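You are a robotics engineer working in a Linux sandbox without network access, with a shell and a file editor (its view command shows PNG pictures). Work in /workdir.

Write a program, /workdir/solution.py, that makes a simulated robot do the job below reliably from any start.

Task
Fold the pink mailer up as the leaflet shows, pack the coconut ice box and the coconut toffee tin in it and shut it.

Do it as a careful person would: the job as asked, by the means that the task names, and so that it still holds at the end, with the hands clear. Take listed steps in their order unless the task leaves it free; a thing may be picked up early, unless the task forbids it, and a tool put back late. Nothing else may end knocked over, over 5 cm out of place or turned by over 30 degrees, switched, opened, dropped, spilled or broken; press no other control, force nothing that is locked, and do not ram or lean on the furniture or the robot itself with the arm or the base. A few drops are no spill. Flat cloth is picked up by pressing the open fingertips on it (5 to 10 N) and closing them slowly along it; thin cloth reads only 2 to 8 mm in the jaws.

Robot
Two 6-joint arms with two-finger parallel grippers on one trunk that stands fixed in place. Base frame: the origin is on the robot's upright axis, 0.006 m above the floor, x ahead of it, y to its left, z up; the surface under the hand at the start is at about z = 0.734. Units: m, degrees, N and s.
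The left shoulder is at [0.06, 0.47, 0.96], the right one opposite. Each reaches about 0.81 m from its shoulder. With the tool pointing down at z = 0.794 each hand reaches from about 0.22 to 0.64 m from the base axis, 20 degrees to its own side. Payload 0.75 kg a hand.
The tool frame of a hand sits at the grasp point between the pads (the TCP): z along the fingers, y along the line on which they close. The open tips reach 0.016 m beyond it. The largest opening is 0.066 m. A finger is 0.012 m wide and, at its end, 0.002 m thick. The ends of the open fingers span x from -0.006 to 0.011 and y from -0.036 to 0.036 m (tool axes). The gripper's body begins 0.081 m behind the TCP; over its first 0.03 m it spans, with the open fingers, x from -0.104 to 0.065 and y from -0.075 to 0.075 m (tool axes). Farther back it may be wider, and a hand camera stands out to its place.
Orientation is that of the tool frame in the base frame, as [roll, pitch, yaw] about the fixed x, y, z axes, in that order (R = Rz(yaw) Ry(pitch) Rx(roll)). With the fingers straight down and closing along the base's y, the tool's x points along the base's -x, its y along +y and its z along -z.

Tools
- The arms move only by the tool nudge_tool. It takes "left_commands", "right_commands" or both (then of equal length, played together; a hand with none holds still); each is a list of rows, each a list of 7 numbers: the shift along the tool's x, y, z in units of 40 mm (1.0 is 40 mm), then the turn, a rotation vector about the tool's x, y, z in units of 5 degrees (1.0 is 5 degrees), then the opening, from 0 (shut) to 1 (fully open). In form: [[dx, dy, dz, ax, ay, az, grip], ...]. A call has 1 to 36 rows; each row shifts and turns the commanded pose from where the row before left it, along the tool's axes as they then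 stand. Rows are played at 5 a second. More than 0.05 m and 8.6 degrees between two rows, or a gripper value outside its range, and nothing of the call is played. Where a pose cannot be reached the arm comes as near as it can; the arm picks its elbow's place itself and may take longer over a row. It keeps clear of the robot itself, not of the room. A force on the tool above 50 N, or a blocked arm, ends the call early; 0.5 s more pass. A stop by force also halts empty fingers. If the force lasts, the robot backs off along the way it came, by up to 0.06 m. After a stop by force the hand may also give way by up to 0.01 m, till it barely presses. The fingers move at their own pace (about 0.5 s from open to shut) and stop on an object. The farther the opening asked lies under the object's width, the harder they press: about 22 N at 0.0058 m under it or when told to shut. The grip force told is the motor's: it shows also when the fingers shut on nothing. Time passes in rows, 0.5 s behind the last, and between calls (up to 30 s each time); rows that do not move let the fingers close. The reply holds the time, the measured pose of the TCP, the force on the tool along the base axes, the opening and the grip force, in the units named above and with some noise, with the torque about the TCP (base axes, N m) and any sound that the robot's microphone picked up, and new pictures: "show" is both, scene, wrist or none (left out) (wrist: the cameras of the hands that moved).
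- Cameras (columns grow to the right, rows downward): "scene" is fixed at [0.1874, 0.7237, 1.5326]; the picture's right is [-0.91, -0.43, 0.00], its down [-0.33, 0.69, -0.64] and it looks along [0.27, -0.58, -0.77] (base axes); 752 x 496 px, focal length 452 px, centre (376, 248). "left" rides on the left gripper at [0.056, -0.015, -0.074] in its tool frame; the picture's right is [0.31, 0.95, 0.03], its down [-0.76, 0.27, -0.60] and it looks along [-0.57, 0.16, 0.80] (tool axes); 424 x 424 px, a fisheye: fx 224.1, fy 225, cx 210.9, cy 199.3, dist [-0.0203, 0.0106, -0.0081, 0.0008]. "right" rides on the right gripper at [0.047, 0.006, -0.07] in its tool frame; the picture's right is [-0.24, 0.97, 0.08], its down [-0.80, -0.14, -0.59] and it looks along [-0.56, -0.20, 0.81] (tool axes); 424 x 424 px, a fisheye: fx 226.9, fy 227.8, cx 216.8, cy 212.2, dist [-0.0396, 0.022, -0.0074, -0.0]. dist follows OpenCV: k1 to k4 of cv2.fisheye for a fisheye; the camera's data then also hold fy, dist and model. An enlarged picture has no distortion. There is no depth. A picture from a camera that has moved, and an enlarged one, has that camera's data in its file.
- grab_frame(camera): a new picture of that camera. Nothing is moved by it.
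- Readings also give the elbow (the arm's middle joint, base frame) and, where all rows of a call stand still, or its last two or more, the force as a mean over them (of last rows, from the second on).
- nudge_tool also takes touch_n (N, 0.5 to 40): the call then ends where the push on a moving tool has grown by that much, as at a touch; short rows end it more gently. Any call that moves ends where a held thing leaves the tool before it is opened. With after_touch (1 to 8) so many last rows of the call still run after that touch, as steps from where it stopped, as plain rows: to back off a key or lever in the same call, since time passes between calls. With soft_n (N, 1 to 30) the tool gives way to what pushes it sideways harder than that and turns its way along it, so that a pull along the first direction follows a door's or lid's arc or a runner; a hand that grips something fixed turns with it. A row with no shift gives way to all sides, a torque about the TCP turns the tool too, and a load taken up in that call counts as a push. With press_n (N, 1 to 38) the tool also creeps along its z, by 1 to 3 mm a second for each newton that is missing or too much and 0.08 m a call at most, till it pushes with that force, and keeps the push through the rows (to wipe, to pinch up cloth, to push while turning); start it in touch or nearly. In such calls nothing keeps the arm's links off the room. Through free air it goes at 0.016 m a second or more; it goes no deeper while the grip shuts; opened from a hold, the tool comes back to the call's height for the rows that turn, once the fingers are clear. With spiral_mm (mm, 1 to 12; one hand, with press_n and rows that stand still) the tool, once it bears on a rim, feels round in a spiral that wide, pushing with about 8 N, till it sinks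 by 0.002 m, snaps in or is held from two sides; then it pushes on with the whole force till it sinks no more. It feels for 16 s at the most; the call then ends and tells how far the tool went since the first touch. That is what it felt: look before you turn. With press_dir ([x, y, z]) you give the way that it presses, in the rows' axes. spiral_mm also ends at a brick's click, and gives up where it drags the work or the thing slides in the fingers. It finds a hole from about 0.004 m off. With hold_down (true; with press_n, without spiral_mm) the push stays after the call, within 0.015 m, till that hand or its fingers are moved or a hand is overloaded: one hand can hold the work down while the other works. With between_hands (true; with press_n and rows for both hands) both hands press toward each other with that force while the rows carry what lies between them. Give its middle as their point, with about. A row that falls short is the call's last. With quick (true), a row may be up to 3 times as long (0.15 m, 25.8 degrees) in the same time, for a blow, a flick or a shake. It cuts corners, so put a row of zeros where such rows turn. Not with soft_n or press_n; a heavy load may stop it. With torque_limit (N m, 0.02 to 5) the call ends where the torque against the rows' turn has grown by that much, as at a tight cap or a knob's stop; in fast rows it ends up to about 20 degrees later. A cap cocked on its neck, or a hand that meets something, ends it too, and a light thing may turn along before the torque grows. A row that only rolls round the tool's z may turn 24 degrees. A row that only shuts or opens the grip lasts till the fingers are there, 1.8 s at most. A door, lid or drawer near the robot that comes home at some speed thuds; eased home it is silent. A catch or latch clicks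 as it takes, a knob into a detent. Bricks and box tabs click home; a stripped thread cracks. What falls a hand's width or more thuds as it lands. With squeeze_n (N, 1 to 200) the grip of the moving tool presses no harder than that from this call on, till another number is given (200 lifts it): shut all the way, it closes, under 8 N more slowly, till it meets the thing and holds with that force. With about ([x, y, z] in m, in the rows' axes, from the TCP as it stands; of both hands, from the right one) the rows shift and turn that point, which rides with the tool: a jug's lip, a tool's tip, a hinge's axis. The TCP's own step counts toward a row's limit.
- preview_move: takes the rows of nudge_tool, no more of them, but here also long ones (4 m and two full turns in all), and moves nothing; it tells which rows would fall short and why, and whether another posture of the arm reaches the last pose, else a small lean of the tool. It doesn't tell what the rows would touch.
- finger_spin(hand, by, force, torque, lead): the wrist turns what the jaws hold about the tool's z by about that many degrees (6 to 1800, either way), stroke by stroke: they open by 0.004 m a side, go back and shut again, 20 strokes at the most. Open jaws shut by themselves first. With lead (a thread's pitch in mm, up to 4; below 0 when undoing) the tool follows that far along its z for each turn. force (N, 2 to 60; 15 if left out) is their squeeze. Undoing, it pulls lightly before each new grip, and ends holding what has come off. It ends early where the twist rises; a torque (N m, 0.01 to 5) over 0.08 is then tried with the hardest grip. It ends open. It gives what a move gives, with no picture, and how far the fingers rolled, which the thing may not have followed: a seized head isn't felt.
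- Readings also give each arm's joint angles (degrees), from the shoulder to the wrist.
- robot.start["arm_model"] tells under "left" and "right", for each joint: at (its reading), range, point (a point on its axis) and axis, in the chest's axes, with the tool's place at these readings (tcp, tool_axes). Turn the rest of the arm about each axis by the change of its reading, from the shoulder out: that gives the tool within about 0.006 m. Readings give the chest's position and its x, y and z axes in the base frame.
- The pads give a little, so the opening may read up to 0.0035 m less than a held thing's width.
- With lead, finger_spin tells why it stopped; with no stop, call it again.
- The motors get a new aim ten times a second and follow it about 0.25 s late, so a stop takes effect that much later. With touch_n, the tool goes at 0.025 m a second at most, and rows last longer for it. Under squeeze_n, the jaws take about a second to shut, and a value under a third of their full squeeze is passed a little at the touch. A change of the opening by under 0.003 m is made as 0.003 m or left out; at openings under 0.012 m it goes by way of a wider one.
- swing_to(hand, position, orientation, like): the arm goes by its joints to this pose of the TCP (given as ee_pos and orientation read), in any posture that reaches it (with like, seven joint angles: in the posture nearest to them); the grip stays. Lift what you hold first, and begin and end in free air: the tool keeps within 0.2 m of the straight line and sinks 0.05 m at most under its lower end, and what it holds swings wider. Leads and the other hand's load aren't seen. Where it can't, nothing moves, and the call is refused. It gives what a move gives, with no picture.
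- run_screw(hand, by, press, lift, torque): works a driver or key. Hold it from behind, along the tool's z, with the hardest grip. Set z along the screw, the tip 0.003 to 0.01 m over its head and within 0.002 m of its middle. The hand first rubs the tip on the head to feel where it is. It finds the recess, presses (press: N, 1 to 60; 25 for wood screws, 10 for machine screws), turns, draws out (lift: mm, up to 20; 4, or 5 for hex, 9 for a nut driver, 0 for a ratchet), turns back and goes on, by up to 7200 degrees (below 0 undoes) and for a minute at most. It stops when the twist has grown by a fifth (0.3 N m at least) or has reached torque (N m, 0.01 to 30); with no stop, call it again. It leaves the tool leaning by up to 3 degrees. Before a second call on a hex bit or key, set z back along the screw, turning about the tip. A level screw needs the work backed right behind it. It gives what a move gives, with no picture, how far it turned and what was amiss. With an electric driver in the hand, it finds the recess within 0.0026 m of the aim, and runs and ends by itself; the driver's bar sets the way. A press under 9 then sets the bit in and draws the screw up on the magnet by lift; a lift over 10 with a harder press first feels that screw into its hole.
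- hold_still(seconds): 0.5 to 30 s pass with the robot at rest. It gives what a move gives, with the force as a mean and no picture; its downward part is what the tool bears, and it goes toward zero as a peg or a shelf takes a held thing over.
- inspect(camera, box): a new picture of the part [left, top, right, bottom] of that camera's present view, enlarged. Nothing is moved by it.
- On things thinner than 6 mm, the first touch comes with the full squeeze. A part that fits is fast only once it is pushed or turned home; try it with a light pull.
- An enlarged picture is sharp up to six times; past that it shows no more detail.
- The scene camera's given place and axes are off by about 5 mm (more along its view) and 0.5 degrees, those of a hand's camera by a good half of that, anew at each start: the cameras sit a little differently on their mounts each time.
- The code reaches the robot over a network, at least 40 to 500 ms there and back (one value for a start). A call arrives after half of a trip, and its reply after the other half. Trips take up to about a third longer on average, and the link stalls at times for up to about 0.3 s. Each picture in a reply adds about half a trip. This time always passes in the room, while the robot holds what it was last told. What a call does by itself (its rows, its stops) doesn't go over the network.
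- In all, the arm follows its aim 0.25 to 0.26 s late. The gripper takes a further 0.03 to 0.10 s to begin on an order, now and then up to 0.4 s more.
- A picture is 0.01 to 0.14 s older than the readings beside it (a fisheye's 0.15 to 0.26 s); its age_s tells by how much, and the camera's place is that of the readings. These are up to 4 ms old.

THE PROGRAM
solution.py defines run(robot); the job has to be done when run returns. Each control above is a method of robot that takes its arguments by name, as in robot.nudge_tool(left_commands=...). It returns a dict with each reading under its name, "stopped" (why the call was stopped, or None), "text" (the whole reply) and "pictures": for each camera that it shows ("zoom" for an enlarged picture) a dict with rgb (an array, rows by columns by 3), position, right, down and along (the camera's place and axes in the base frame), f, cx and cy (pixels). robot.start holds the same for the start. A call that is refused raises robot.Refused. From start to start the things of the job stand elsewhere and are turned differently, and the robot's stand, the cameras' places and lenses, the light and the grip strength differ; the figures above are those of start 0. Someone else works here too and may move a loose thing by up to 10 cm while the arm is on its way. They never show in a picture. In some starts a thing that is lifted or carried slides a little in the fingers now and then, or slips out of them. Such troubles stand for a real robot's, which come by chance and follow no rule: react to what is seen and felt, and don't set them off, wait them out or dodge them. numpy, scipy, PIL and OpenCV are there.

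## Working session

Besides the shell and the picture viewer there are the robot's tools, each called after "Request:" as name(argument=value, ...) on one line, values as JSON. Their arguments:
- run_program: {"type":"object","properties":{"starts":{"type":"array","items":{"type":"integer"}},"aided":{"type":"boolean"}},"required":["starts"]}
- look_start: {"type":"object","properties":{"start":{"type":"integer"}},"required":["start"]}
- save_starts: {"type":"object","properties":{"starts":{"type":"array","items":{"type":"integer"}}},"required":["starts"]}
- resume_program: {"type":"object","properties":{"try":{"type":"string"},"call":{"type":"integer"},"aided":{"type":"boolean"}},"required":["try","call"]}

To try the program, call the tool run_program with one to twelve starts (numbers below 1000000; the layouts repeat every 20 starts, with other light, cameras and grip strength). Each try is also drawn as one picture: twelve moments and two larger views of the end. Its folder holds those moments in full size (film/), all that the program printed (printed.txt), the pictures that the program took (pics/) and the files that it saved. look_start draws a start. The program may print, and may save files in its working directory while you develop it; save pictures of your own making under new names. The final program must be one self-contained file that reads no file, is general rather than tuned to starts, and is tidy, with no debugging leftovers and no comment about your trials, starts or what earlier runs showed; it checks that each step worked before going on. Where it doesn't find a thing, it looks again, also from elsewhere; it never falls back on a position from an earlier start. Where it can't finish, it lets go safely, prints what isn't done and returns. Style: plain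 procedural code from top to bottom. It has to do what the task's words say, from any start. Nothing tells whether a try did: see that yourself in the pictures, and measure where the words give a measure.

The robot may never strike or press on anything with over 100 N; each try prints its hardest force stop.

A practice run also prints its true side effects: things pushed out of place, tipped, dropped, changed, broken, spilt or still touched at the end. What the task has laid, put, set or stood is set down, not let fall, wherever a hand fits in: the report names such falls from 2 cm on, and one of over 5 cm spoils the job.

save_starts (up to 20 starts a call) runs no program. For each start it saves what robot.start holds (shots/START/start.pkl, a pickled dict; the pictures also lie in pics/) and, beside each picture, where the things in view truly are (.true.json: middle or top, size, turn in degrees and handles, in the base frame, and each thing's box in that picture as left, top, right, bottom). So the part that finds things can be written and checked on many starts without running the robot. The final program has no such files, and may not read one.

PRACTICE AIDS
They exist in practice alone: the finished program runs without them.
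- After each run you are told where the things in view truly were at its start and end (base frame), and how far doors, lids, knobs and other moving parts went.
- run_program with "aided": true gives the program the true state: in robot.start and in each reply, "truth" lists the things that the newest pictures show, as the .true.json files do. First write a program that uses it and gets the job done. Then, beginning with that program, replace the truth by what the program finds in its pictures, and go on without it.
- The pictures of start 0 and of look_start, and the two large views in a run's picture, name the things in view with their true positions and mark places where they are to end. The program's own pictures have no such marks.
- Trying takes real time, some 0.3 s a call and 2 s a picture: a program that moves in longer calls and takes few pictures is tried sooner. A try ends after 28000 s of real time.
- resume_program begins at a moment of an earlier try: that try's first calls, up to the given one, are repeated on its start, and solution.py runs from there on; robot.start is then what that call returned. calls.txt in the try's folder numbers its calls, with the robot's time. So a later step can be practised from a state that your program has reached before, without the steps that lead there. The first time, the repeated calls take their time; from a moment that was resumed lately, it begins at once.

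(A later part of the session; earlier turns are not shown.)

```bash
cd /workdir; cat src/65_pack.py src/70_shut.py src/80_job.py
```

```text
# ---------------------------------------------------------------- packing

def packing_route(name, toward, tilt):
    """Waypoints from the grip on a sweet, round the lid's wing, to its place on the mailer's floor."""
    sweet, into_mailer = world[name], inv(world['mailer'])
    top = apply(into_mailer, sweet['top'])
    grip = at(top - (0, 0, 10), lean(toward, tilt, toward - 90))
    s = 1 if name == 'ice box' else -1
    outer_edge = sum(world[each]['width'] for each in SWEETS) / 2 + 7
    slant = 0.7 * outer_edge - 28                   # keeps the outer finger off the side wall
    point = (2, outer_edge - sweet['width'], BOARD) + rot((1, 0, 0), slant) @ (0, sweet['width'] / 2, 9)
    point[1] = s * point[1] - 1.5
    level, slanted = [side_axes(angle, min(abs(tilt), 28)) @ rot_z(0 if tilt > 0 else 180) for angle in (0, -slant * s)]
    clear = np.array([0.6 * top[0], min(top[1], -290), 68])
    return [grip, shifted(grip, z=30), shifted(grip, *0.5 * (clear - top)[:2], 45), at(clear, lean(0, 0, 150)),
            at((-20, -230, 60), level), at((-20, -150, 60), level), at((-20, -150, 110), level),
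            at((-20, 12 * s, 110), level), at((0, 18 * s, 80), level), at(point + (0, -s, 14), slanted),
            at(point, slanted)]


def choose_grip(name):
    """The least awkward way to take a sweet: how awkward, the azimuth that the wrist leans toward, and its tilt."""
    sweet, options = world[name], []
    other = world[SWEETS[1 - SWEETS.index(name)]]
    rim = folded(world['folds'])[:, 0]
    lid = apply(world['mailer'], rim[rim[:, 2] > 70][::2])
    turn = sweet['turn'] - heading(world['mailer'])
    for tilt in (-16, 28, 40):
        placing = best_posture('right', packing_route(name, 0, tilt)[4:])[1]
        for toward in range(0, 360, 30) if name == 'toffee tin' else (turn, turn + 180):
            route = packing_route(name, toward, tilt)
            fingers = apply(world['mailer'] @ route[0][0], [(3, 36, TIP), (3, -36, TIP)])
            space = norm(other['outline'][:, None, :2] - fingers[:, :2], axis=2).min()
            taking = best_posture('right', [shifted(route[0], z=70), *route[:5]], lid)[1]
            options.append((taking + placing + 0.08 * abs(tilt) + 0.5 * max(22 - space, 0), toward, tilt))
    return min(options)


def hover_over(name):
    """Bring the right hand over a sweet and measure the sweet from there; gives the route for packing it."""
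    for _ in range(4):
        _, toward, tilt = choose_grip(name)
        route, expected = packing_route(name, toward, tilt), world[name]
        approach('right', shifted(route[0], z=165), *route[:5])
        move('right', shifted(opened(route[0], JAW), z=70), step=25)
        on_tray = outside('tray', expected['top']) < 0
        near = np.r_[expected['top'][:2], world['mailer'][2, 3] + SWEET_HEIGHT + on_tray * TRAY_FLOOR]
        sweet = find_thing(hand_picture('right'), name, near, 110)
        check(sweet, f'the {name} is no longer where it was')
        world[name], turned = sweet, (sweet['turn'] - expected['turn'] + 90) % 180 - 90
        if norm(sweet['top'] - near) < 20 and abs(turned) < 10:
            return packing_route(name, toward + turned, tilt)
        move('right', shifted(here('right'), z=95), step=25)
    raise RuntimeError(f'the {name} does not stay in place')


def grip_sweet(name, route):
    wide = opened(route[0], min(world[name]['width'] + 12, JAW))
    move('right', shifted(wide, z=22))
    move('right', wide, step=5)
    check(missed('right', wide)[2] < 5, f'a finger landed on the {name}')
    move('right', route[0], route[0], squeeze_n=12)
    move('right', route[1], step=8)
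    check(abs(arms['right']['width'] - world[name]['width']) < 7, f'the {name} is not in the jaws')


def loosen():
    loose = opened(here('right'), arms['right']['width'] + 8)
    move('right', loose, loose, loose)
    return loose


def lower_sweet(name, route):
    """Lower a sweet from above the mailer onto its floor."""
    for attempt in range(3):
        check(glance('right'), 'the mailer is no longer where it was')
        move('right', *route[8:10], step=8)
        if norm(missed('right', route[9])) < 6:
            move('right', route[10], step=3)
            if missed('right', route[10])[2] < 6 + 3 * attempt:
                return
        move('right', route[9], route[8], route[7], step=8)
    raise RuntimeError(f'the {name} does not reach the floor')


def move_sweet(name):
    """Carry a sweet into the mailer; it is taken back if the way is blocked."""
    route = hover_over(name)
    grip_sweet(name, route)
    try:
        for first, last in ((2, 6), (6, 8)):
            move('right', *route[first:last], step=18)
            check(norm(missed('right', route[last - 1])) < 12, f'the {name} met something on its way')
            check(arms['right']['width'] > 30, f'the {name} slipped out of the jaws')
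        lower_sweet(name, route)
    except RuntimeError:
        if arms['right']['width'] > 30:
            nearest = min(range(1, 9), key=lambda k: norm(missed('right', route[k])))
            move('right', *route[nearest:0:-1])
            move('right', route[0], step=4)
            loosen()
        raise
    loose = loosen()
    world[name]['top'] = apply(world['mailer'], loose[0][:3, 3])
    move('right', shifted(loose, v=-0.2 * loose[0][1, 3], z=25), step=8)
    move('right', *[opened(waypoint, loose[1]) for waypoint in route[-3:-5:-1]], step=12)
    move('right', shifted(opened(here('right'), JAW), u=-20, v=-100, z=40), step=25, squeeze_n=200)


# ---------------------------------------------------------------- shutting

def tuck_grip(side, angle, gap=0.0, v=46):
    flat = at((256, v, BOARD / 2), lean(90, 90, 90), gap)
    return sided(side, carried(flat, 'tuck', {'back': 89, 'tuck': angle}))


def crease_tuck(side):
    bend = [tuck_grip(side, angle) for angle in (0, 20, 40, 60, 80, 100, 118)]
    approach(side, tuck_grip(side, 0, 50, 150), *bend)
    move(side, tuck_grip(side, 0, 50, 80), step=25)
    move(side, tuck_grip(side, 0, 50), bend[0], step=10)
    move(side, *bend, step=6)
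    move(side, *bend[:3:-1], tuck_grip(side, 62), step=6)
    move(side, tuck_grip(side, 62, 20), tuck_grip(side, 62, 20), tuck_grip(side, 62, 20, 170), step=20)


def wing_push(side, angle):
    """One fingertip on the outside of the wing, the other finger behind the lid."""
    point = on('left wing', (173, 116, 0), {'back': 90, 'left wing': angle})
    behind = np.interp(angle, (118, 145), (78, 58.5))
    return sided(side, at(point, lean(90, 80, 0), max(behind - point[0], 0), -1))


def fold_wing(side, angle):
    sweep = [wing_push(side, a) for a in np.linspace(-20, angle, 12)]
    start, out = shifted(sweep[0], u=25), 80 * SIDES[side]
    approach(side, shifted(start, v=out, z=20), *sweep[::4])
    move(side, start, step=25)
    move(side, *sweep[:6], step=7)
    move(side, *sweep[6:], step=7)
    wait(5)
    move(side, *sweep[:6:-1], shifted(sweep[7], u=8, v=out, z=20), step=12)


def wall_top(side, z=67):
    return sided(side, at((0, 81, z), side_axes(38, 0)))


def pin_box(side):
    approach(side, shifted(wall_top(side, 110), v=70 * SIDES[side]), wall_top(side))
    move(side, wall_top(side, 77))
    move(side, wall_top(side, 66), step=3)
    play({side: pressing(side, (0, 0, -10), 0)})


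def unpin_box(side):
    move(side, wall_top(side), wall_top(side, 80), shifted(wall_top(side, 120), v=90 * SIDES[side]))


def roof(lid, tuck, reach, forward, slack=0.0):
    """One fingertip on the outside of the tuck flap, the other finger on the back of the lid."""
    point = on('tuck', (229.7 + reach, 0, 0), {'back': 90, 'lid': lid, 'tuck': tuck})
    gap = (reach * sin(tuck) + 1.5 - 1.5 * cos(tuck)) / cos(lid - forward)
    return at(point, lean(180, forward, 0), gap + slack, -1)


def lid_top(lid, forward):
    return at(on('lid', (202, 0, 0), {'back': 90, 'lid': lid}), lean(180, forward, 0), JAW, 1)


def shut_lid(hand, lid):
    """Pinch the tuck flap toward the lid, lead it in behind the front wall and press the lid home."""
    down = [roof(lid, tuck, reach, 0.55 * lid, slack) for tuck, reach, slack in
            ((40, 52, 30), (70, 44, 23), (90, 42, 22), (108, 42, 20), (108, 42, 2))]
    over = [roof(*key) for key in ((10, 109, 41, 5), (20, 112, 40, 10), (30, 116, 39, 16), (40, 121, 38, 22),
                                   (55, 127, 37, 33), (71, 121, 32, 41)) if key[0] > lid]
    home = [lid_top(70, 25), lid_top(80, 25), lid_top(91, 20)]
    approach(hand, shifted(down[0], u=-30, v=110 * SIDES[hand], z=25), *down, *over, *home)
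    move(hand, shifted(down[0], z=15), step=25)
    move(hand, *down, step=7)
    move(hand, *over[:-1], step=7)
    move(hand, over[-1], step=5)
    check(missed(hand, over[-1])[2] < 8, 'the tuck flap does not go in')
    move(hand, *home, step=5)
    play({hand: pressing(hand, (0, 0, -10), JAW)})
    wait(10)
    move(hand, home[-1], shifted(home[-1], z=15), step=3)
    move(hand, shifted(home[-1], z=70), shifted(home[-1], v=150 * SIDES[hand], z=90), step=25)


# ---------------------------------------------------------------- holding the mailer

def let_go(hand):
    hold, arms[hand]['hold'] = arms[hand]['hold'], None
    if hold == 'blank':
        unpin_blank()
    elif hold == 'front wall':
        release_front_wall(hand)
    elif hold == 'side wall':
        unpin_box(hand)


def hold_blank(*loose):
    """The right hand holds the mailer down; gives the folds as the left camera then sees them."""
    before = world['mailer']
    if not arms['right']['hold']:
        pin_blank()
        arms['right']['hold'] = 'blank'
    folds = look('left', *loose)
    check(distance_to(before) < 22, 'the mailer has moved')
    return folds


def hold_front_wall(side):
    other = OTHER[side]
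    if arms[side]['hold'] != 'front wall':
        if arms[other]['hold'] == 'front wall':
            let_go(other)
        look(side)
        grip_front_wall(side)
        arms[side]['hold'] = 'front wall'
        let_go(other)
    check(1 < arms[side]['width'] < 4.5, 'the front wall is not in the jaws')


def slide_to(side, *place):
    """Slide the mailer by its front wall to where the hands can do the next step, and keep hold of it."""
    hold_front_wall(side)
    goal = free_place(*place)
    if distance_to(goal) > 8:
        carry(goal, side)
        hold_front_wall(side)


# ---------------------------------------------------------------- the steps of the job

def find_tray():
    locate('tray')
    park('right')


def lay_out_blank():
    look('left')
    farthest = world.setdefault('free up to', apply(world['mailer'], RIM)[..., 0].max())
    goal = free_place(np.clip(farthest - 310, 298, 350), 110, -3, 295)
    for aside in (0, -2, 2, 0, -3.5, 3.5):
        if distance_to(goal) < 25:
            return
        shift_blank(goal, aside)
        look('left')
    check(distance_to(goal) < 25, 'the flat mailer does not come along')


def stand_wall(end):
    ear = 'left ' + end + ' ear'
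    for attempt in range(6):
        folds = look('left', end, ear)
        world['folds'].update({name: folds[name] * (abs(folds[name]) > 8) for name in (end, ear)})
        if folds[end] > 58:
            world['folds'].update({end: 88, ear: 0})
            return
        if not arms['right']['hold']:
            if not any(world['folds'].values()):
                lay_out_blank()
            folds = hold_blank(end, ear)
        if folds[end] + folds[ear] < 28:
            lift_ear(end, 8 + attempt)
            world['folds'][ear] = 42
        else:
            raise_wall(end, world['folds'][end], folds[ear])
            world['folds'].update({end: 88, ear: 0})
            release_ear(end)
    raise RuntimeError(f'the {end} wall does not stand')


def make_room_in_front():
    """Draw the mailer away from the robot by the back wall's ear."""
    let_go('right')
    for attempt in range(4):
        folds = look('left', 'left back ear')
        if best_posture('left', wall_flip('front')[::3])[1] < 8:
            return
        goal, grip = free_place(425, 100, -19 - 4 * attempt, 395), ear_grip('back', 90, 0)
        grip_ear('back', folds['back'], folds['left back ear'], *route_to(goal, grip))
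        move('left', grip)
        carry(goal, 'left')
        release_ear('back')
    raise RuntimeError('the mailer does not come along')


def turn_in_ear(side, end):
    ear = side + ' ' + end + ' ear'
    if side == 'right':
        slide_to('left', 385, 70, 4, 362)
    else:
        if not arms['right']['hold'] or end == 'front':
            slide_to('left', 392, 70, 2, 372)
            let_go('left')
            look('left')
        hold_blank()
    if side == 'right':
        look('right', ear)
    fold_ear(side, end, 168 if end == 'back' else 160)
    world['folds'][ear] = 92
    check(look(side, ear)[ear] > 70, f'the {ear} sprang back')


def straighten_back_wall():
    hold_front_wall('left')
    square_back_wall('right')
    check(look('right')['back'] > 78, 'the back wall leans outward')


def lock_side(side):
    panels = outer, top, inner = [side + ' ' + name for name in ('outer', 'top', 'inner')]
    for _ in range(4):
        hold_front_wall(OTHER[side])
        folds = look(side, *panels)
        if folds[outer] > 78:
            return
        if folds[top] + folds[inner] < 55:
            world['folds'].update(zip(panels, (84, 9, 7)))
            goal = free_place(385, 60, 3, 350)
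            raise_side(side, goal)
            if distance_to(goal) > 25:
                carry(goal, *HANDS)
                glance(side)
            bend_side(side)
        else:
            regain_side(side)
        world['folds'].update(zip(panels, (90, 85, 95)))
        roll_side(side)
    raise RuntimeError(f'the {side} wall springs open')


def press_side_home(side):
    hold_front_wall(OTHER[side])
    seat_side(side)
    check(look(side, side + ' outer')[side + ' outer'] > 82, f'the {side} wall sprang open')


def stand_by_tray():
    slide_to('right', 345, 52, 5, 325)
    let_go('right')
    park('left')


def is_packed(name):
    return np.all(np.abs(apply(inv(world['mailer']), world[name]['outline'])[:, :2]) < (59, 78))


def pack(name):
    look('right')
    park('right')
    for thing in ('tray', *SWEETS[SWEETS.index(name):][::-1]):
        locate(thing)
    if not is_packed(name):
        move_sweet(name)
        look('right')
        locate(name)
    check(is_packed(name), f'the {name} is not in the mailer')


def bend_tuck():
    slide_to('left', 390, 80, 5, 360)
    if look('right', 'tuck')['tuck'] < 40:
        crease_tuck('right')
    world['folds']['tuck'] = 58
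    check(look('right', 'tuck')['tuck'] > 40, 'the tuck flap sprang back')


def turn_in_wing(side):
    wing = side + ' wing'
    hold_front_wall(OTHER[side])
    look(side, wing)
    for angle, enough in ((157, 78), (172, 62)):
        fold_wing(side, angle)
        world['folds'][wing] = 90
        if look(side, wing, view=FROM_FRONT)[wing] > enough:
            return
    raise RuntimeError(f'the {wing} springs back')


def shut_mailer():
    let_go('right')
    look('right', 'lid', 'tuck')
    pin_box('right')
    arms['right']['hold'] = 'side wall'
    lid = look('left', 'lid', 'tuck', view=FROM_SIDE if 'lid' in world['folds'] else FROM_ABOVE)['lid']
    world['folds']['lid'] = 40
    shut_lid('left', np.clip(lid, 0, 50) * (lid > 10))
    world['folds'].update(lid=90, tuck=90)
    let_go('right')
    for hand in HANDS:
        folds = look(hand, 'lid', 'tuck', view=FROM_SIDE)
        check(folds['back'] + folds['lid'] > 175 and folds['tuck'] > 70, 'the lid is ajar')


STEPS = (('find the mailer', calibrate),
         ('find the tray', find_tray),
         ('stand the back wall up', stand_wall, 'back'),
         ('make room for the front wall', make_room_in_front),
         ('stand the front wall up', stand_wall, 'front'),
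         ('fold the left front ear in', turn_in_ear, 'left', 'front'),
         ('fold the left back ear in', turn_in_ear, 'left', 'back'),
         ('fold the right front ear in', turn_in_ear, 'right', 'front'),
         ('fold the right back ear in', turn_in_ear, 'right', 'back'),
         ('straighten the back wall', straighten_back_wall),
         ('fold the right walls', lock_side, 'right'),
         ('press the right walls home', press_side_home, 'right'),
         ('fold the left walls', lock_side, 'left'),
         ('press the left walls home', press_side_home, 'left'),
         ('set the mailer ready for packing', stand_by_tray),
         ('pack the coconut ice box', pack, 'ice box'),
         ('pack the coconut toffee tin', pack, 'toffee tin'),
         ('fold the tuck flap', bend_tuck),
         ('fold the right wing in', turn_in_wing, 'right'),
         ('fold the left wing in', turn_in_wing, 'left'),
         ('shut the lid', shut_mailer))


def carry_out(title, step, *arguments):
    """Do a step; after a mishap both hands let go and it is begun anew. Tells whether it got done."""
    for _ in range(4):
        try:
            step(*arguments)
            return True
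        except (RuntimeError, world['robot'].Refused) as trouble:
            print(f'Trouble at "{title}": {trouble}.')
            for hand in sorted(HANDS, key=lambda hand: arms[hand]['hold'] is not None):
                withdraw(hand)
    return False


def start_up(robot):
    world.update(robot=robot, folds={}, clicks=0)
    for hand in HANDS:
        arms[hand] = make_arm(robot.start, hand)
        arms[hand]['camera'] = inv(read_pose(robot.start, hand)) @ told_camera(robot.start['pictures'][hand])
    take_readings(robot.start)
    for hand in HANDS:
        swing(hand, PARK)


def run(robot):
    done = 0
    try:
        start_up(robot)
        while done < len(STEPS) and carry_out(*STEPS[done]):
            done += 1
        for hand in HANDS:
            park(hand)
    except (RuntimeError, robot.Refused) as trouble:
        print(f'Stopped: {trouble}.')
    if done < len(STEPS):
        print('Not done: ' + '; '.join(step[0] for step in STEPS[done:]) + '.')
    else:
        print('The mailer is folded, packed and shut.')
```

```bash
cd /workdir; cat src/dev.py b.sh S T P my/lk.py my/rg.py my/v.py my/env.py
```

```text
# ======== dev only
import pickle, time, copy, glob, types, traceback, os
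np.set_printoptions(precision=1,suppress=True,linewidth=220)
DEV=dict(n=0,tag='',tr={},log=None)
def log(*a):
    if DEV['log'] is None: print(*a)
    else: print(*a,file=DEV['log'],flush=True)
NAMES={'front wall':'front','back wall':'back','tuck flap':'tuck','lid':'lid'}
for _s in SIDES: NAMES.update({_s+' outer wall':_s+' outer',_s+' inner wall':_s+' inner',_s+' wall top':_s+' top',_s+' lid wing':_s+' wing',_s+' front ear':_s+' front ear',_s+' back ear':_s+' back ear'})
def short(n): return n if ' ' not in n else ''.join(w[0] for w in n.split()).upper()
def fmt(f): return ' '.join(f'{short(k)}={f[k]:.0f}' for k in PANELS if k in f and abs(f[k])>.4)
def note_truth(r):
    if 'truth' not in r: return
    t={x['name'].replace('pink mailer ',''):x for x in r['truth']};DEV['fresh']=list(t);DEV.setdefault('things',{}).update(t)
    f={NAMES[k]:v['now'] for k,v in t.items() if k in NAMES};DEV['tr'].update(f);m=t.get('pink mailer')
    if m: DEV['M']=pose(1000*np.array(m['centre'])-[0,0,1.5],rot_z(m['yaw']+90))
    s=f"{m and (m['centre'],m['yaw']+90,m['tilt'])} {fmt(f)}"
    if s!=DEV.get('last'): log('      T',DEV['n'],s)
    DEV['last']=s
def tipat(hand,finger=0,plan=False):
    a=arms[hand];X=forward(a,a['q'])[0] if plan else true_tool(hand)
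    return apply(inv(world['mailer'])@X,(3,finger*a['width']/2,TIP))
def snap(step=False):
    if DEV.get('kept')==DEV['n']: return
    if step: DEV['kept']=DEV['n']
    if DEV['log']: pickle.dump((arms,{a:b for a,b in world.items() if a not in('robot','scene')},{a:b for a,b in world.get('scene',{}).items() if np.size(b)<20},DEV['tr'],DEV.get('M')),open(f"st/{DEV['n']}.pkl",'wb'))
def wrap(robot):
    DEV['log']=open('log.txt','w');os.makedirs('st',exist_ok=True)
    def mk(name):
        def f(**k):
            if name not in('nudge_tool','swing_to'): snap()
            r=getattr(robot,name)(**k);DEV['n']+=1
            if name in('grab_frame','inspect'):
                note_truth(r);snap()
                if 'heard' in r['text']: log('   !',DEV['n'],name,re.findall('heard.*',r['text']))
            elif name!='preview_move':
                extra=[l for l in r['text'].split('\n') if not l.startswith(('left_','right_','clock','chest','left joints','right joints','stops so far'))]
                if extra and name=='nudge_tool' or r['stopped'] or 'heard' in r['text']: log('   !',DEV['n'],str(extra)[:230])
            return r
        return f
    return types.SimpleNamespace(start=robot.start,Refused=robot.Refused,**{n:mk(n) for n in('nudge_tool','swing_to','grab_frame','inspect','hold_still','preview_move')})
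def resume(robot,run,n):
    r=wrap(robot);d=glob.glob(f'/workdir/runs/{run}*')[0]
    a,w,sc,DEV['tr'],DEV['M']=pickle.load(open(f'{d}/st/{n}.pkl','rb'));arms.update(a);world.update(w,robot=r,scene=sc);DEV['n']=n
    return r
_play=play
def play(paths,**o):
    snap()
    try: _play(paths,**o)
    finally:
      r=world['reply']
      for h in paths:
        if 'mailer' in world and not DEV.get('quiet'): log(DEV['n'],f"{r['clock']:.0f}s",[f.name for f in traceback.extract_stack() if f.name not in('play','move')][-1],h[0],tipat(h,plan=True),'err',tipat(h)-tipat(h,plan=True),'F',(world['mailer'][:3,:3].T@r[h+'_contact_force']).round().astype(int),f"w{arms[h]['width']:.1f}",arms[h]['read'].round().astype(int))
    who=[f.name for f in traceback.extract_stack() if f.name not in('play','move')][-1]
    if who in SHOTS: h=list(paths)[-1];shot(tipat(h),250)
def shot(p=(0,0,30),size=260):
    c=world['scene'];p=p if world['mailer'][0,3] else (400,100,0);X=apply(inv(told_camera(c))@world['mailer'],p);u,v=np.clip(project(c,X),0,(752,496));s=size/X[2]*c['f']/2
    return world['robot'].inspect(camera='scene',box=[float(x) for x in(max(0,u-s*1.5),max(0,v-s),min(752,u+s*1.5),min(496,v+s))])['pictures']['zoom']
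_run,_hp,_co,_tm,_ft,_gl,_wait=run,hand_picture,carry_out,track_mailer,find_thing,glance,wait
SHOTS={'bend_side','regain_side','roll_side','shut_lid','hover_over','loosen'}
def main(robot):
    world['scene']=robot.start['pictures']['scene'];_run(wrap(robot))
def from_step(robot,r,n,first,last=99):
    resume(robot,r,n)
    for s in STEPS[first:last]:
        if not carry_out(*s): break
def run(robot):
    try: main(robot)
    except Exception as e: log('ABORT',repr(e),[(f.name,f.lineno) for f in traceback.extract_tb(e.__traceback__)][-5:]);shot()
def carry_out(title,step,*a):
    def f(*a):
        snap(True);log('STEP',[s[0] for s in STEPS].index(title),'at',DEV['n'],title)
        try: step(*a)
        except Exception as e: log('TROUBLE',DEV['n'],repr(e),[f.name for f in traceback.extract_tb(e.__traceback__)][1:5]);shot((0,0,60),400);raise
        if step is calibrate:
            for x in arms.values(): log('  cal',len(x['views']),x['zero'],x['mount'])
            if 'M' in DEV: world['M0']=world['mailer']@inv(DEV['M'])
            log('CAL',twist(DEV.get('M',np.eye(4)),world['mailer']),round(solve_calibration(),2))
    return _co(title,f,*a)
def wait(s):
    _wait(s)
    if s>=5: shot((0,0,60),330)
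def off(m): return twist(world['M0']@DEV['M'],m)[[0,1,5]] if 'M0' in world else ''
def track_mailer(p,m,f,loose):
    o=_tm(p,m,f,loose)
    if DEV['log']: log('LOOK',DEV['n'],np.r_[o[0][:2,3],heading(o[0])],'moved',twist(m,o[0])[[0,1,5]],'off',off(o[0]),o[2],round(o[3],2),' '.join(f'{short(k)}={o[1][k]:.0f}' for k in {'back',*loose}))
    return o
def glance(h):
    m=world['mailer'];shot();r=_gl(h);log('GLANCE',DEV['n'],r,'before',off(m),'after',off(world['mailer']),'moved',twist(m,world['mailer'])[[0,1,5]]);return r
def find_thing(p,n,*a):
    r=_ft(p,n,*a)
    if DEV['log']: log('FIND',DEV['n'],n,r and f"{r['top']} in mailer {apply(inv(world['mailer']),r['top'])[:2]} turn {(r['turn']-heading(world['mailer'])+90)%180-90:.0f} w {r['width']:.1f} q {r['shown']:.2f}")
    return r
def hand_picture(hand):
    p=_hp(hand);os.makedirs('hp',exist_ok=True);fresh=DEV.get('fresh',[]);who=[f.name for f in traceback.extract_stack()]
    pickle.dump(dict(pic={k:v for k,v in p.items() if k not in('maps','votes','usable','light')},hand=hand,who=who[-7:],things=DEV.get('things'),fresh=fresh,tr=DEV['tr'],M=DEV.get('M'),tool={h:true_tool(h) for h in HANDS},width={h:arms[h]['width'] for h in HANDS},world={a:b for a,b in world.items() if a not in('robot','scene','reply')},panels=()),open(f"hp/{DEV['n']:03d}.pkl",'wb'))
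    return p
#!/bin/bash
# build a dev solution from src/[0-9]*.py + dev + experiment files
cd /workdir; cat src/[0-9]*.py src/dev.py $(for x in "$@"; do echo src/$x.py; done) > solution.py; python3 -m py_compile solution.py
#!/usr/bin/env python3
# S run: troubles, repeats and the end state of each start of a run
import sys,glob,re,collections
NORM=dict(shift_blank=2,lift_ear=2,raise_wall=2,fold_ear=4,raise_side=2,regain_side=0,fold_wing=2,crease_tuck=1,shut_lid=1,grip_sweet=2,lower_sweet=2,square_back_wall=1,seat_side=2,make_room_in_front=1)
for d in sorted(glob.glob(f'/workdir/runs/{sys.argv[1]}*')):
    L=open(d+'/log.txt').read().split('\n');c=collections.Counter();last='';tr={};roll=0;looks=0;low=0;fin={}
    for l in L:
        m=re.match(r'\d+ \d+s (\w+)',l)
        if m:
            c[m.group(1)]+=m.group(1)!=last;last=m.group(1);roll+=last=='roll_side'
        if l.startswith('LOOK'): last='';looks+=1;low+=float(re.search(r' \d+ ([\d.]+) \w+=',l).group(1))<.75
        if l.startswith('      T'): tr.update(re.findall(r'(\w+)=(-?\d+)',l))
        m=re.match(r'FIND \d+ (\w+).*in mailer \[(.*?)\] turn (\S+)',l)
        if m: fin[m.group(1)]=' '.join(m.group(2).split())+' '+m.group(3)*(m.group(1)=='ice')
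    print('==',d[-11:].strip('s/'),[l.split()[-1] for l in L if l.startswith('CAL')],{k:c[k] for k in NORM if c[k]!=NORM[k]},'roll',roll,'looks',looks,low,'ice',fin.get('ice'),'tin',fin.get('toffee'),' '.join(f'{k}={v}' for k,v in tr.items() if abs(int(v)-90)>4))
    for l in L:
        if re.match(r'TROUBLE|ABORT| +!',l) and 'left the tool' not in l and "['heard: click, click']" not in l: print('  ',l[:190])
#!/usr/bin/env python3
# T start from to [run]: compact log; truth lines show only what changed
import sys,glob,re
a=sys.argv;d=sorted(glob.glob(f'/workdir/runs/{a[4] if len(a)>4 else ""}*_start{a[1]}'))[-1];lo,hi=int(a[2]),int(a[3]);n=0;st={};pose=None
import os;only=os.environ.get('O')
for l in open(d+'/log.txt'):
    l=re.sub(r'\s+',' ',l).replace('[ ','[').replace(' ]',']').strip();m=re.match(r'(?:T |! |LOOK |FIND |STEP \d+ at )?(\d+) ',l)
    if m: n=int(m.group(1))
    if l.startswith('T '):
        p=re.search(r'\(\[(.*?)\], (.*?), (.*?)\)',l);o=''
        if p:
            q=[round(1000*float(x)) for x in p.group(1).split(',')][:2]+[round(float(p.group(2))),round(float(p.group(3)))]
            if pose is None or max(abs(x-y) for x,y in zip(q,pose))>1: o=f'@{q[0]},{q[1]},{q[2]}'+(f' tilt{q[3]}' if q[3] else '');pose=q
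        for k,v in re.findall(r'(\w+)=(-?\d+)',l):
            if abs(st.get(k,0)-int(v))>2: o+=f' {k}={v}';st[k]=int(v)
        l=f'  T{n} {o}' if o else ''
    elif l.startswith('LOOK') and not os.environ.get('K'): l=''
    else:
        m=re.match(r'(\d+) \d+s (\w+) (\w) \[(.*?)\] err \[(.*?)\] F \[(.*?)\] (w\S+) (.*)',l)
        if m:
            f=lambda s:' '.join(str(round(float(x))) for x in s.split());big=max(abs(float(x)) for x in m.group(5).split())>3.5
            l=f'{m.group(1)} {m.group(2)} {m.group(3)} [{f(m.group(4))}] e[{f(m.group(5))}] F[{m.group(6)}] {m.group(7)}'+(' '+m.group(8) if os.environ.get('J') else '')
            if only and not big: l=''
    if l and lo<=n<=hi: print(l[:170])
#!/bin/bash
# P run_start from to [cols width kind]: montage of the pictures taken in calls from..to
cd /workdir; python3 - "$@" <<'E'
import sys,glob,re;sys.path.insert(0,'my');from mm import montage
a=sys.argv;d=glob.glob('runs/'+a[1])[0];kind=a[6] if len(a)>6 else 'zoom'
calls=[int(re.match(r'\s*(\d+)',l).group(1)) for l in open(d+'/calls.txt') if re.search('inspect|grab_frame',l)]
f=sorted(x for x in glob.glob(d+'/pics/*.png') if not x.split('/')[-1].startswith('000'));calls=calls[-len(f):]
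s=[(c,x) for c,x in zip(calls,f) if int(a[2])<=c<=int(a[3]) and re.search(kind,x.split('/')[-1])];print([c for c,x in s])
montage([x for c,x in s],'my/a.png',int(a[4]) if len(a)>4 else 4,int(a[5]) if len(a)>5 else 380)
E
import sys;sys.path.insert(0,'/workdir/my')
from v import *
ims=[];Z=int(os.environ.get("Z",1))
for a in sys.argv[1:]:
    r,n,*loose=a.split(':');d=pickle.load(open(glob.glob(f'/workdir/runs/{r.replace("_","_start")}/hp/{int(n):03d}.pkl')[0],'rb'))
    p=dev(d,d['pic']['pink_level']);w=d['world'];world.update(w);L=[k for k in PANELS if short(k) in loose]
    m,f,c,s=track_mailer(p,w['mailer'],w['folds'],L)
    ims.append(overlay(p,m,f,f"{a} {c} {s:.2f} "+' '.join(f'{f[k]:.0f}' for k in L),Z));print(a,c,round(s,2),off(m) if DEV.update(M=d['M']) or d['M'] is not None else '',[(short(k),round(f[k]),d['tr'].get(k)) for k in L])
while len(ims)%3: ims.append(ims[0]*0)
cv2.imwrite('my/a.png',np.vstack([np.hstack(ims[i:i+3]) for i in range(0,len(ims),3)]))
exec(open('/workdir/my/v.py').read())
N=0
for run in sorted(glob.glob('/workdir/runs/'+sys.argv[1])):
  for l in open(run+'/log.txt'):
    m=re.match(r'LOOK (\d+) \[(.*?)\].* (\d+) ([\d.]+) (\w+=.*)',l)
    if not m: continue
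    old={k:int(v) for k,v in re.findall(r'(\w+)=(-?\d+)',m.group(5))}
    if len(old)<2 and len(sys.argv)<3: continue
    d=pickle.load(open(f'{run}/hp/{int(m.group(1)):03d}.pkl','rb'));p=dev(d,d['pic']['pink_level']);w=d['world'];world.update(w)
    L=[k for k in PANELS if short(k) in old and (k!='back' or 'stand_wall' in d['who'] and 'front' not in old)]
    M,f,c,s=track_mailer(p,w['mailer'],w['folds'],L);N+=1
    dp=np.r_[M[:2,3],heading(M)]-np.array(m.group(2).split(),float)
    ch=[(short(k),old[short(k)],round(f[k]),d['tr'].get(k)) for k in L if abs(f[k]-old[short(k)])>3]
    if abs(dp).max()>1.5 or ch or s<float(m.group(4))-.04: print(run[-11:],m.group(1),dp,m.group(4),round(s,2),ch[:4])
print(N)
exec(open('/workdir/my/env.py').read())
def dev(d,level=None):
    p=d['pic'];h=d['hand'];develop(p,inv(d['tool'][h])@p['pose'],d['width'][h],level);return p
def levels(run):
    import re
    st=run.split('start')[1];L={'left':[],'right':[]}
    for d in hp('*start'+st,'calibration_view'): L[d['hand']].append(dev(d)['pink_level'])
    return {h:np.median(v) for h,v in L.items()}
def overlay(p,m,f,txt='',zoom=2):
    im=cv2.resize(p['rgb'][:,:,::-1],None,fx=zoom,fy=zoom,interpolation=cv2.INTER_CUBIC)
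    for c in cv2.findContours(np.uint8(p['usable']['teal']),0,1)[0]: cv2.polylines(im,[c*zoom],True,(255,120,0),1)
    if m is not None:
        px,n=on_screen(p,apply(m,folded(f,*mailer_outline(p,m,f))));ds,fo=colour_edges(p,'pink',px,n,3)
        for q,dd,ff in zip(px,ds,fo): cv2.circle(im,tuple(np.int32((q+.5)*zoom*16-8).tolist()),20,(0,255,0) if ff and abs(dd)<1.2 else (0,255,255) if ff else (0,0,255),-1,16,4)
    cv2.putText(im,txt,(4,14*zoom),0,.5*zoom,(0,255,255),zoom);return im
import glob,sys,json
for _f in sorted(glob.glob('/workdir/src/[0-9]*.py'))+['/workdir/src/dev.py']: exec(compile(open(_f).read(),_f,'exec'))
sys.path.insert(0,'/workdir/my');from mm import montage
def load_start(i):
    s=pickle.load(open(f'/workdir/shots/{i}/start.pkl','rb'));T={}
    for c in ['scene','left','right']:
        for t in json.load(open(f'/workdir/shots/{i}/pics/000_{c}.true.json'))['things']: T[t['name']]=t
    return s,T
def load_pic(f):
    p=json.load(open(f[:-4]+'.json'));p['rgb']=cv2.imread(f)[:,:,::-1].copy();return p
def hp(pattern='*',who=None):
    for f in sorted(glob.glob(f'/workdir/runs/{pattern}/hp/*.pkl')):
        d=pickle.load(open(f,'rb'));d['name']=f.split('/')[-3].replace('start','')+'/'+f[-7:-4]
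        if who is None or who in d['who']: yield d
```

```bash
cd /workdir; K=1 ./T 44 505 600 051; echo; K=1 ./T 46 480 620 051; Z=1 python3 my/lk.py 051_44:548:lid:tuck 051_44:593:lid:tuck 051_44:638:lid:tuck
```

```text
505 fold_wing l [54 152 138] e[0 0 -1] F[4 0 -3] w62.5
509 go_and_open l [-70 60 195] e[0 0 -1] F[1 -1 3] w65.9
  T511  RW=95
LOOK 511 [395.5 82.9 4.2] moved [2.3 -0.8 -2.] off [0.7 1. 0.2] 93 0.7 LW=100 back=90
LOOK 514 [395.3 82.5 4.4] moved [2.2 -1.1 -1.9] off [0.6 0.6 0.3] 96 0.65 LI=95 LFE=92 LBE=92 lid=-3 LT=85 LO=89 back=91 LW=100 front=84 tuck=67
STEP 20 at 514 shut the lid
515 release_front_wall r [-56 -143 123] e[-2 3 3] F[4 4 -1] w65.9
  T518  LW=92 RW=90
LOOK 518 [395.4 82.7 4.2] moved [0.1 0.1 -0.2] off [0.6 0.7 0.1] 119 0.84 lid=1 tuck=59 back=89
520 pin_box r [0 -81 77] e[0 0 1] F[-4 -4 2] w0.0
521 pin_box r [0 -81 66] e[0 0 1] F[1 -1 2] w0.0
522 pin_box r [-6 -86 50] e[6 5 16] F[6 3 13] w0.0
LOOK 525 [396.2 81.4 4.2] moved [0.8 -1.3 0.] off [1.4 0.4 0.2] 119 0.92 lid=0 tuck=57 back=90
527 shut_lid l [56 0 230] e[0 0 1] F[-7 9 -3] w65.9
529 shut_lid l [38 0 163] e[-2 -3 5] F[6 -7 2] w44.4
  T530  tuck=100
531 shut_lid l [-19 0 100] e[-3 -4 3] F[-4 1 7] w35.5
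  T532  lid=52 tuck=123
533 shut_lid l [-29 0 80] e[-1 -4 4] F[0 -4 4] w35.9
  T534  lid=66 tuck=120
535 shut_lid l [-57 0 54] e[1 -1 2] F[-3 6 4] w65.9
  T536  lid=88 tuck=92
537 shut_lid l [-59 6 45] e[3 -5 6] F[1 -3 7] w65.9
  T538  lid=91 tuck=88
541 shut_lid l [-57 0 68] e[0 -1 -1] F[1 1 -4] w65.9
543 shut_lid l [-57 150 144] e[0 -1 1] F[2 -5 -1] w65.9
545 unpin_box r [0 -171 120] e[1 -1 2] F[4 3 -2] w0.0
LOOK 548 [396.3 81. 4.1] moved [0.1 -0.3 -0.2] off [2.5 0.1 -0.] 98 0.8 lid=81 tuck=90 back=91
TROUBLE 548 RuntimeError('the lid is ajar') ['shut_mailer', 'check']
550 withdraw l [-50 135 168] e[2 2 -1] F[1 0 -2] w65.9
551 withdraw l [-87 161 215] e[-1 -1 1] F[3 -5 -1] w65.9
552 withdraw l [-87 161 216] e[-1 0 0] F[2 -1 -3] w65.9
555 withdraw r [1 -172 125] e[0 -1 1] F[5 3 -2] w10.0
556 withdraw r [1 -212 176] e[0 1 1] F[5 3 -2] w10.0
557 withdraw r [1 -212 217] e[0 0 1] F[-1 0 -4] w10.0
STEP 20 at 559 shut the lid
561 go_and_open r [-60 -135 180] e[1 1 0] F[-3 -3 0] w65.9
LOOK 563 [395.4 82.4 4.2] moved [-0.8 1.4 0.1] off [1.7 1.5 0.1] 108 0.92 lid=90 tuck=90 back=90
565 pin_box r [0 -81 77] e[-1 0 0] F[-4 -4 2] w0.0
566 pin_box r [0 -81 66] e[-1 1 1] F[1 1 2] w0.0
567 pin_box r [-7 -85 51] e[6 6 16] F[2 2 12] w0.0
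LOOK 570 [396.7 80.9 3.9] moved [1.2 -1.6 -0.3] off [3. -0.1 -0.1] 95 0.78 lid=90 tuck=90 back=90
572 shut_lid l [-50 0 167] e[-3 -1 2] F[-3 5 -1] w65.9
574 shut_lid l [-24 0 108] e[0 -2 4] F[1 -5 0] w47.7
576 shut_lid l [-19 0 100] e[0 0 2] F[1 -1 1] w34.0
578 shut_lid l [-29 0 80] e[0 -1 2] F[1 0 1] w34.0
580 shut_lid l [-57 0 54] e[0 0 0] F[-2 5 1] w65.9
582 shut_lid l [-60 6 43] e[3 -4 8] F[-1 1 9] w65.9
586 shut_lid l [-57 0 68] e[1 0 0] F[0 1 -4] w65.9
588 shut_lid l [-57 150 144] e[2 -3 0] F[3 -4 -1] w65.9
590 unpin_box r [0 -171 120] e[1 2 0] F[5 3 -3] w0.0
LOOK 593 [396.1 81.2 4.1] moved [-0.6 0.3 0.2] off [2.3 0.2 0.] 97 0.8 lid=81 tuck=90 back=91
TROUBLE 593 RuntimeError('the lid is ajar') ['shut_mailer', 'check']
595 withdraw l [-48 134 168] e[0 1 0] F[0 -1 -2] w65.9
596 withdraw l [-85 161 215] e[-2 1 -2] F[3 -2 -2] w65.9
597 withdraw l [-85 161 216] e[-2 0 -1] F[2 0 -3] w65.9
600 withdraw r [0 -170 124] e[-1 1 1] F[1 1 -3] w10.0

481 fold_wing r [100 -113 118] e[0 0 2] F[-6 -3 2] w5.4
482 fold_wing r [49 -95 118] e[6 -6 1] F[-1 -5 1] w58.9
483 fold_wing r [48 -33 118] e[3 -2 0] F[-6 -5 2] w20.8
  T485 @389,118,9 tuck=58 RW=154
486 fold_wing r [54 -152 138] e[0 1 0] F[4 2 -3] w62.6
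490 go_and_open r [-70 -60 195] e[-1 0 0] F[-3 -6 -1] w65.6
  T492 @388,116,8
LOOK 492 [393.8 109.1 7.1] moved [1.2 0.7 1.1] off [1.2 0.8 0.2] 111 0.87 back=89 RW=77
496 fold_wing r [100 -113 118] e[-1 -1 1] F[-6 -4 1] w5.4
497 fold_wing r [47 -91 118] e[1 0 1] F[-5 -3 2] w61.3
498 fold_wing r [54 -30 118] e[4 -3 1] F[-6 -7 3] w8.4
  T500 @389,118,9 RW=172
501 fold_wing r [54 -145 138] e[0 0 0] F[6 4 -3] w61.8
505 go_and_open r [-70 -60 195] e[0 0 1] F[0 -2 2] w65.9
  T507 @388,116,8
LOOK 507 [393.9 109.6 7.1] moved [0.1 0.5 -0.] off [1.3 1.3 0.2] 111 0.89 back=89 RW=83
STEP 19 at 507 fold the left wing in
508 release_front_wall l [-56 143 123] e[1 -1 0] F[4 -3 -2] w65.9
  T511  RW=83
LOOK 511 [394.2 109.7 6.9] moved [0.3 0. -0.2] off [1.6 1.4 0.] 143 0.95 back=89
513 grip_front_wall r [-56 -56 75] e[-1 0 0] F[-3 -4 1] w50.0
514 grip_front_wall r [-56 -38 45] e[0 2 1] F[-3 -4 1] w2.4
  T517  RW=96
LOOK 517 [395.8 108.4 6.8] moved [1.6 -1.3 -0.1] off [2.2 0.1 -0.1] 123 0.89 LW=2 back=88
521 fold_wing l [100 113 118] e[-1 0 0] F[-4 1 1] w4.3
522 fold_wing l [49 95 118] e[3 2 0] F[5 2 -4] w58.3
523 fold_wing l [48 33 118] e[1 1 0] F[-4 4 2] w20.8
  T525 @392,115,5 LW=155
526 fold_wing l [54 152 138] e[0 0 -1] F[5 -1 -5] w62.6
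530 go_and_open l [-70 60 195] e[0 -2 0] F[0 0 2] w65.6
  T532  RW=100
LOOK 532 [397.1 107. 5.6] moved [1.3 -1.4 -1.1] off [1.5 -1.2 0.8] 104 0.79 LW=100 back=88
STEP 20 at 532 shut the lid
533 release_front_wall r [-56 -143 123] e[0 1 0] F[3 5 -2] w65.9
  T536  LW=91
LOOK 536 [397.1 109.3 5.7] moved [-0. 2.3 0.1] off [1.4 1. 0.9] 132 0.93 lid=0 back=89 tuck=58
538 pin_box r [0 -81 77] e[0 -1 0] F[-5 -4 1] w0.0
539 pin_box r [0 -81 66] e[0 0 1] F[0 -1 3] w0.0
540 pin_box r [-6 -86 49] e[6 5 17] F[2 0 14] w0.0
LOOK 543 [397. 107.6 5.7] moved [-0.1 -1.7 -0.] off [1.4 -0.6 0.8] 128 0.94 lid=-1 back=89 tuck=60
545 shut_lid l [56 0 230] e[-2 0 0] F[-7 8 -4] w65.6
547 shut_lid l [38 0 163] e[0 -2 4] F[6 -6 3] w44.0
  T548  tuck=101
! 549 ['stopped in row 16 (left hand): the held thing left the tool; the commanded pose is now the measured one']
550 shut_lid l [-19 0 100] e[-4 -4 3] F[-2 -1 4] w33.5
  T551 @396,116,5 lid=56 tuck=115
552 shut_lid l [-29 0 80] e[0 -2 3] F[0 -2 3] w33.5
  T553 @399,117,5 lid=70 tuck=110
554 shut_lid l [-57 0 54] e[5 -5 15] F[-6 6 22] w65.9
  T555 @394,115,6 lid=79 tuck=99
556 shut_lid l [-55 1 57] e[3 -6 11] F[1 -3 11] w65.9
  T559  RW=105
560 shut_lid l [-57 0 68] e[1 1 0] F[0 0 -4] w65.6
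  T561  lid=84 tuck=95 RW=102
562 shut_lid l [-57 150 144] e[0 -2 0] F[3 -5 -1] w65.6
564 unpin_box r [0 -171 120] e[6 3 24] F[4 3 -1] w0.0
LOOK 567 [401. 105.5 4.5] moved [4. -2.1 -1.3] off [2.4 -2.6 -0.4] 118 0.95 lid=129 back=88 tuck=90
569 go_and_open r [-50 -135 165] e[-1 0 -1] F[1 2 -2] w65.9
LOOK 571 [399.8 109.3 5.] moved [-1.2 3.7 0.5] off [1.2 1.1 0.1] 123 0.94 lid=90 back=89 tuck=90
051_44:548:lid:tuck 98 0.8 [ 2.5  0.1 -0. ] [('lid', 81, 91.3), ('tuck', 90, 88.2)]
051_44:593:lid:tuck 97 0.8 [2.3 0.2 0. ] [('lid', 81, 91.5), ('tuck', 90, 88.1)]
051_44:638:lid:tuck 97 0.78 [2.6 0.3 0. ] [('lid', 81, 91.3), ('tuck', 90, 88.2)]
```

View /workdir/my/a.png

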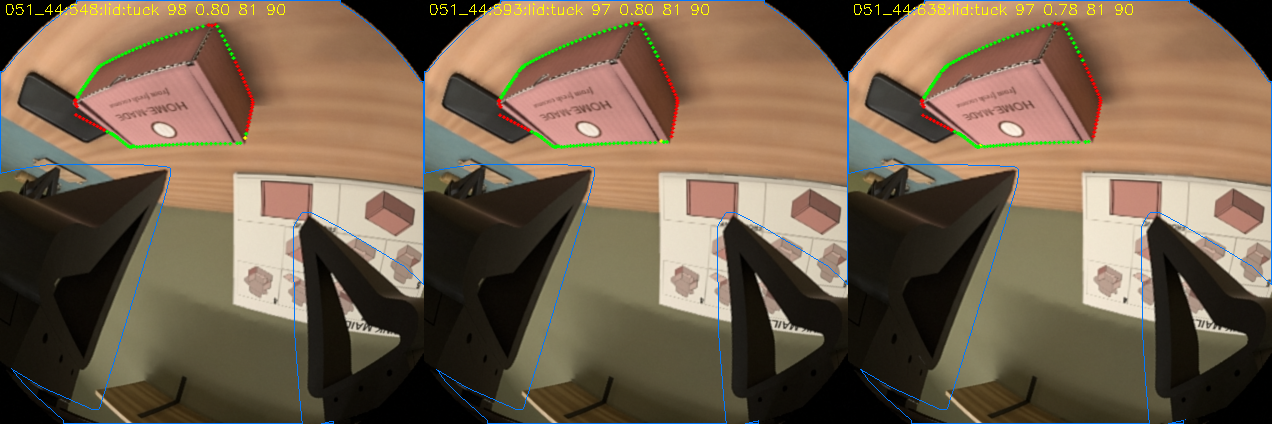

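```bash
cd /workdir; Z=1 python3 my/lk.py 051_46:567:lid:tuck 051_46:571:lid:tuck 051_46:492:RW 051_46:507:RW 051_46:536:lid 051_46:543:lid; cp my/a.png my/b.png; ./P 051_start46 546 566 4 380
```

```text
051_46:567:lid:tuck 118 0.95 [ 2.4 -2.6 -0.4] [('lid', 129, 84.5), ('tuck', 90, 94.7)]
051_46:571:lid:tuck 123 0.94 [1.2 1.1 0.1] [('lid', 90, 84.5), ('tuck', 90, 94.7)]
051_46:492:RW 111 0.87 [1.2 0.8 0.2] [('RW', 77, 154.5)]
051_46:507:RW 111 0.89 [1.3 1.3 0.2] [('RW', 83, 171.9)]
051_46:536:lid 133 0.93 [1.4 1.  0.9] [('lid', 0, -0.6)]
051_46:543:lid 128 0.94 [ 1.4 -0.6  0.8] [('lid', -1, -0.6)]
[546, 548, 551, 553, 555, 557, 559, 561, 563]
```

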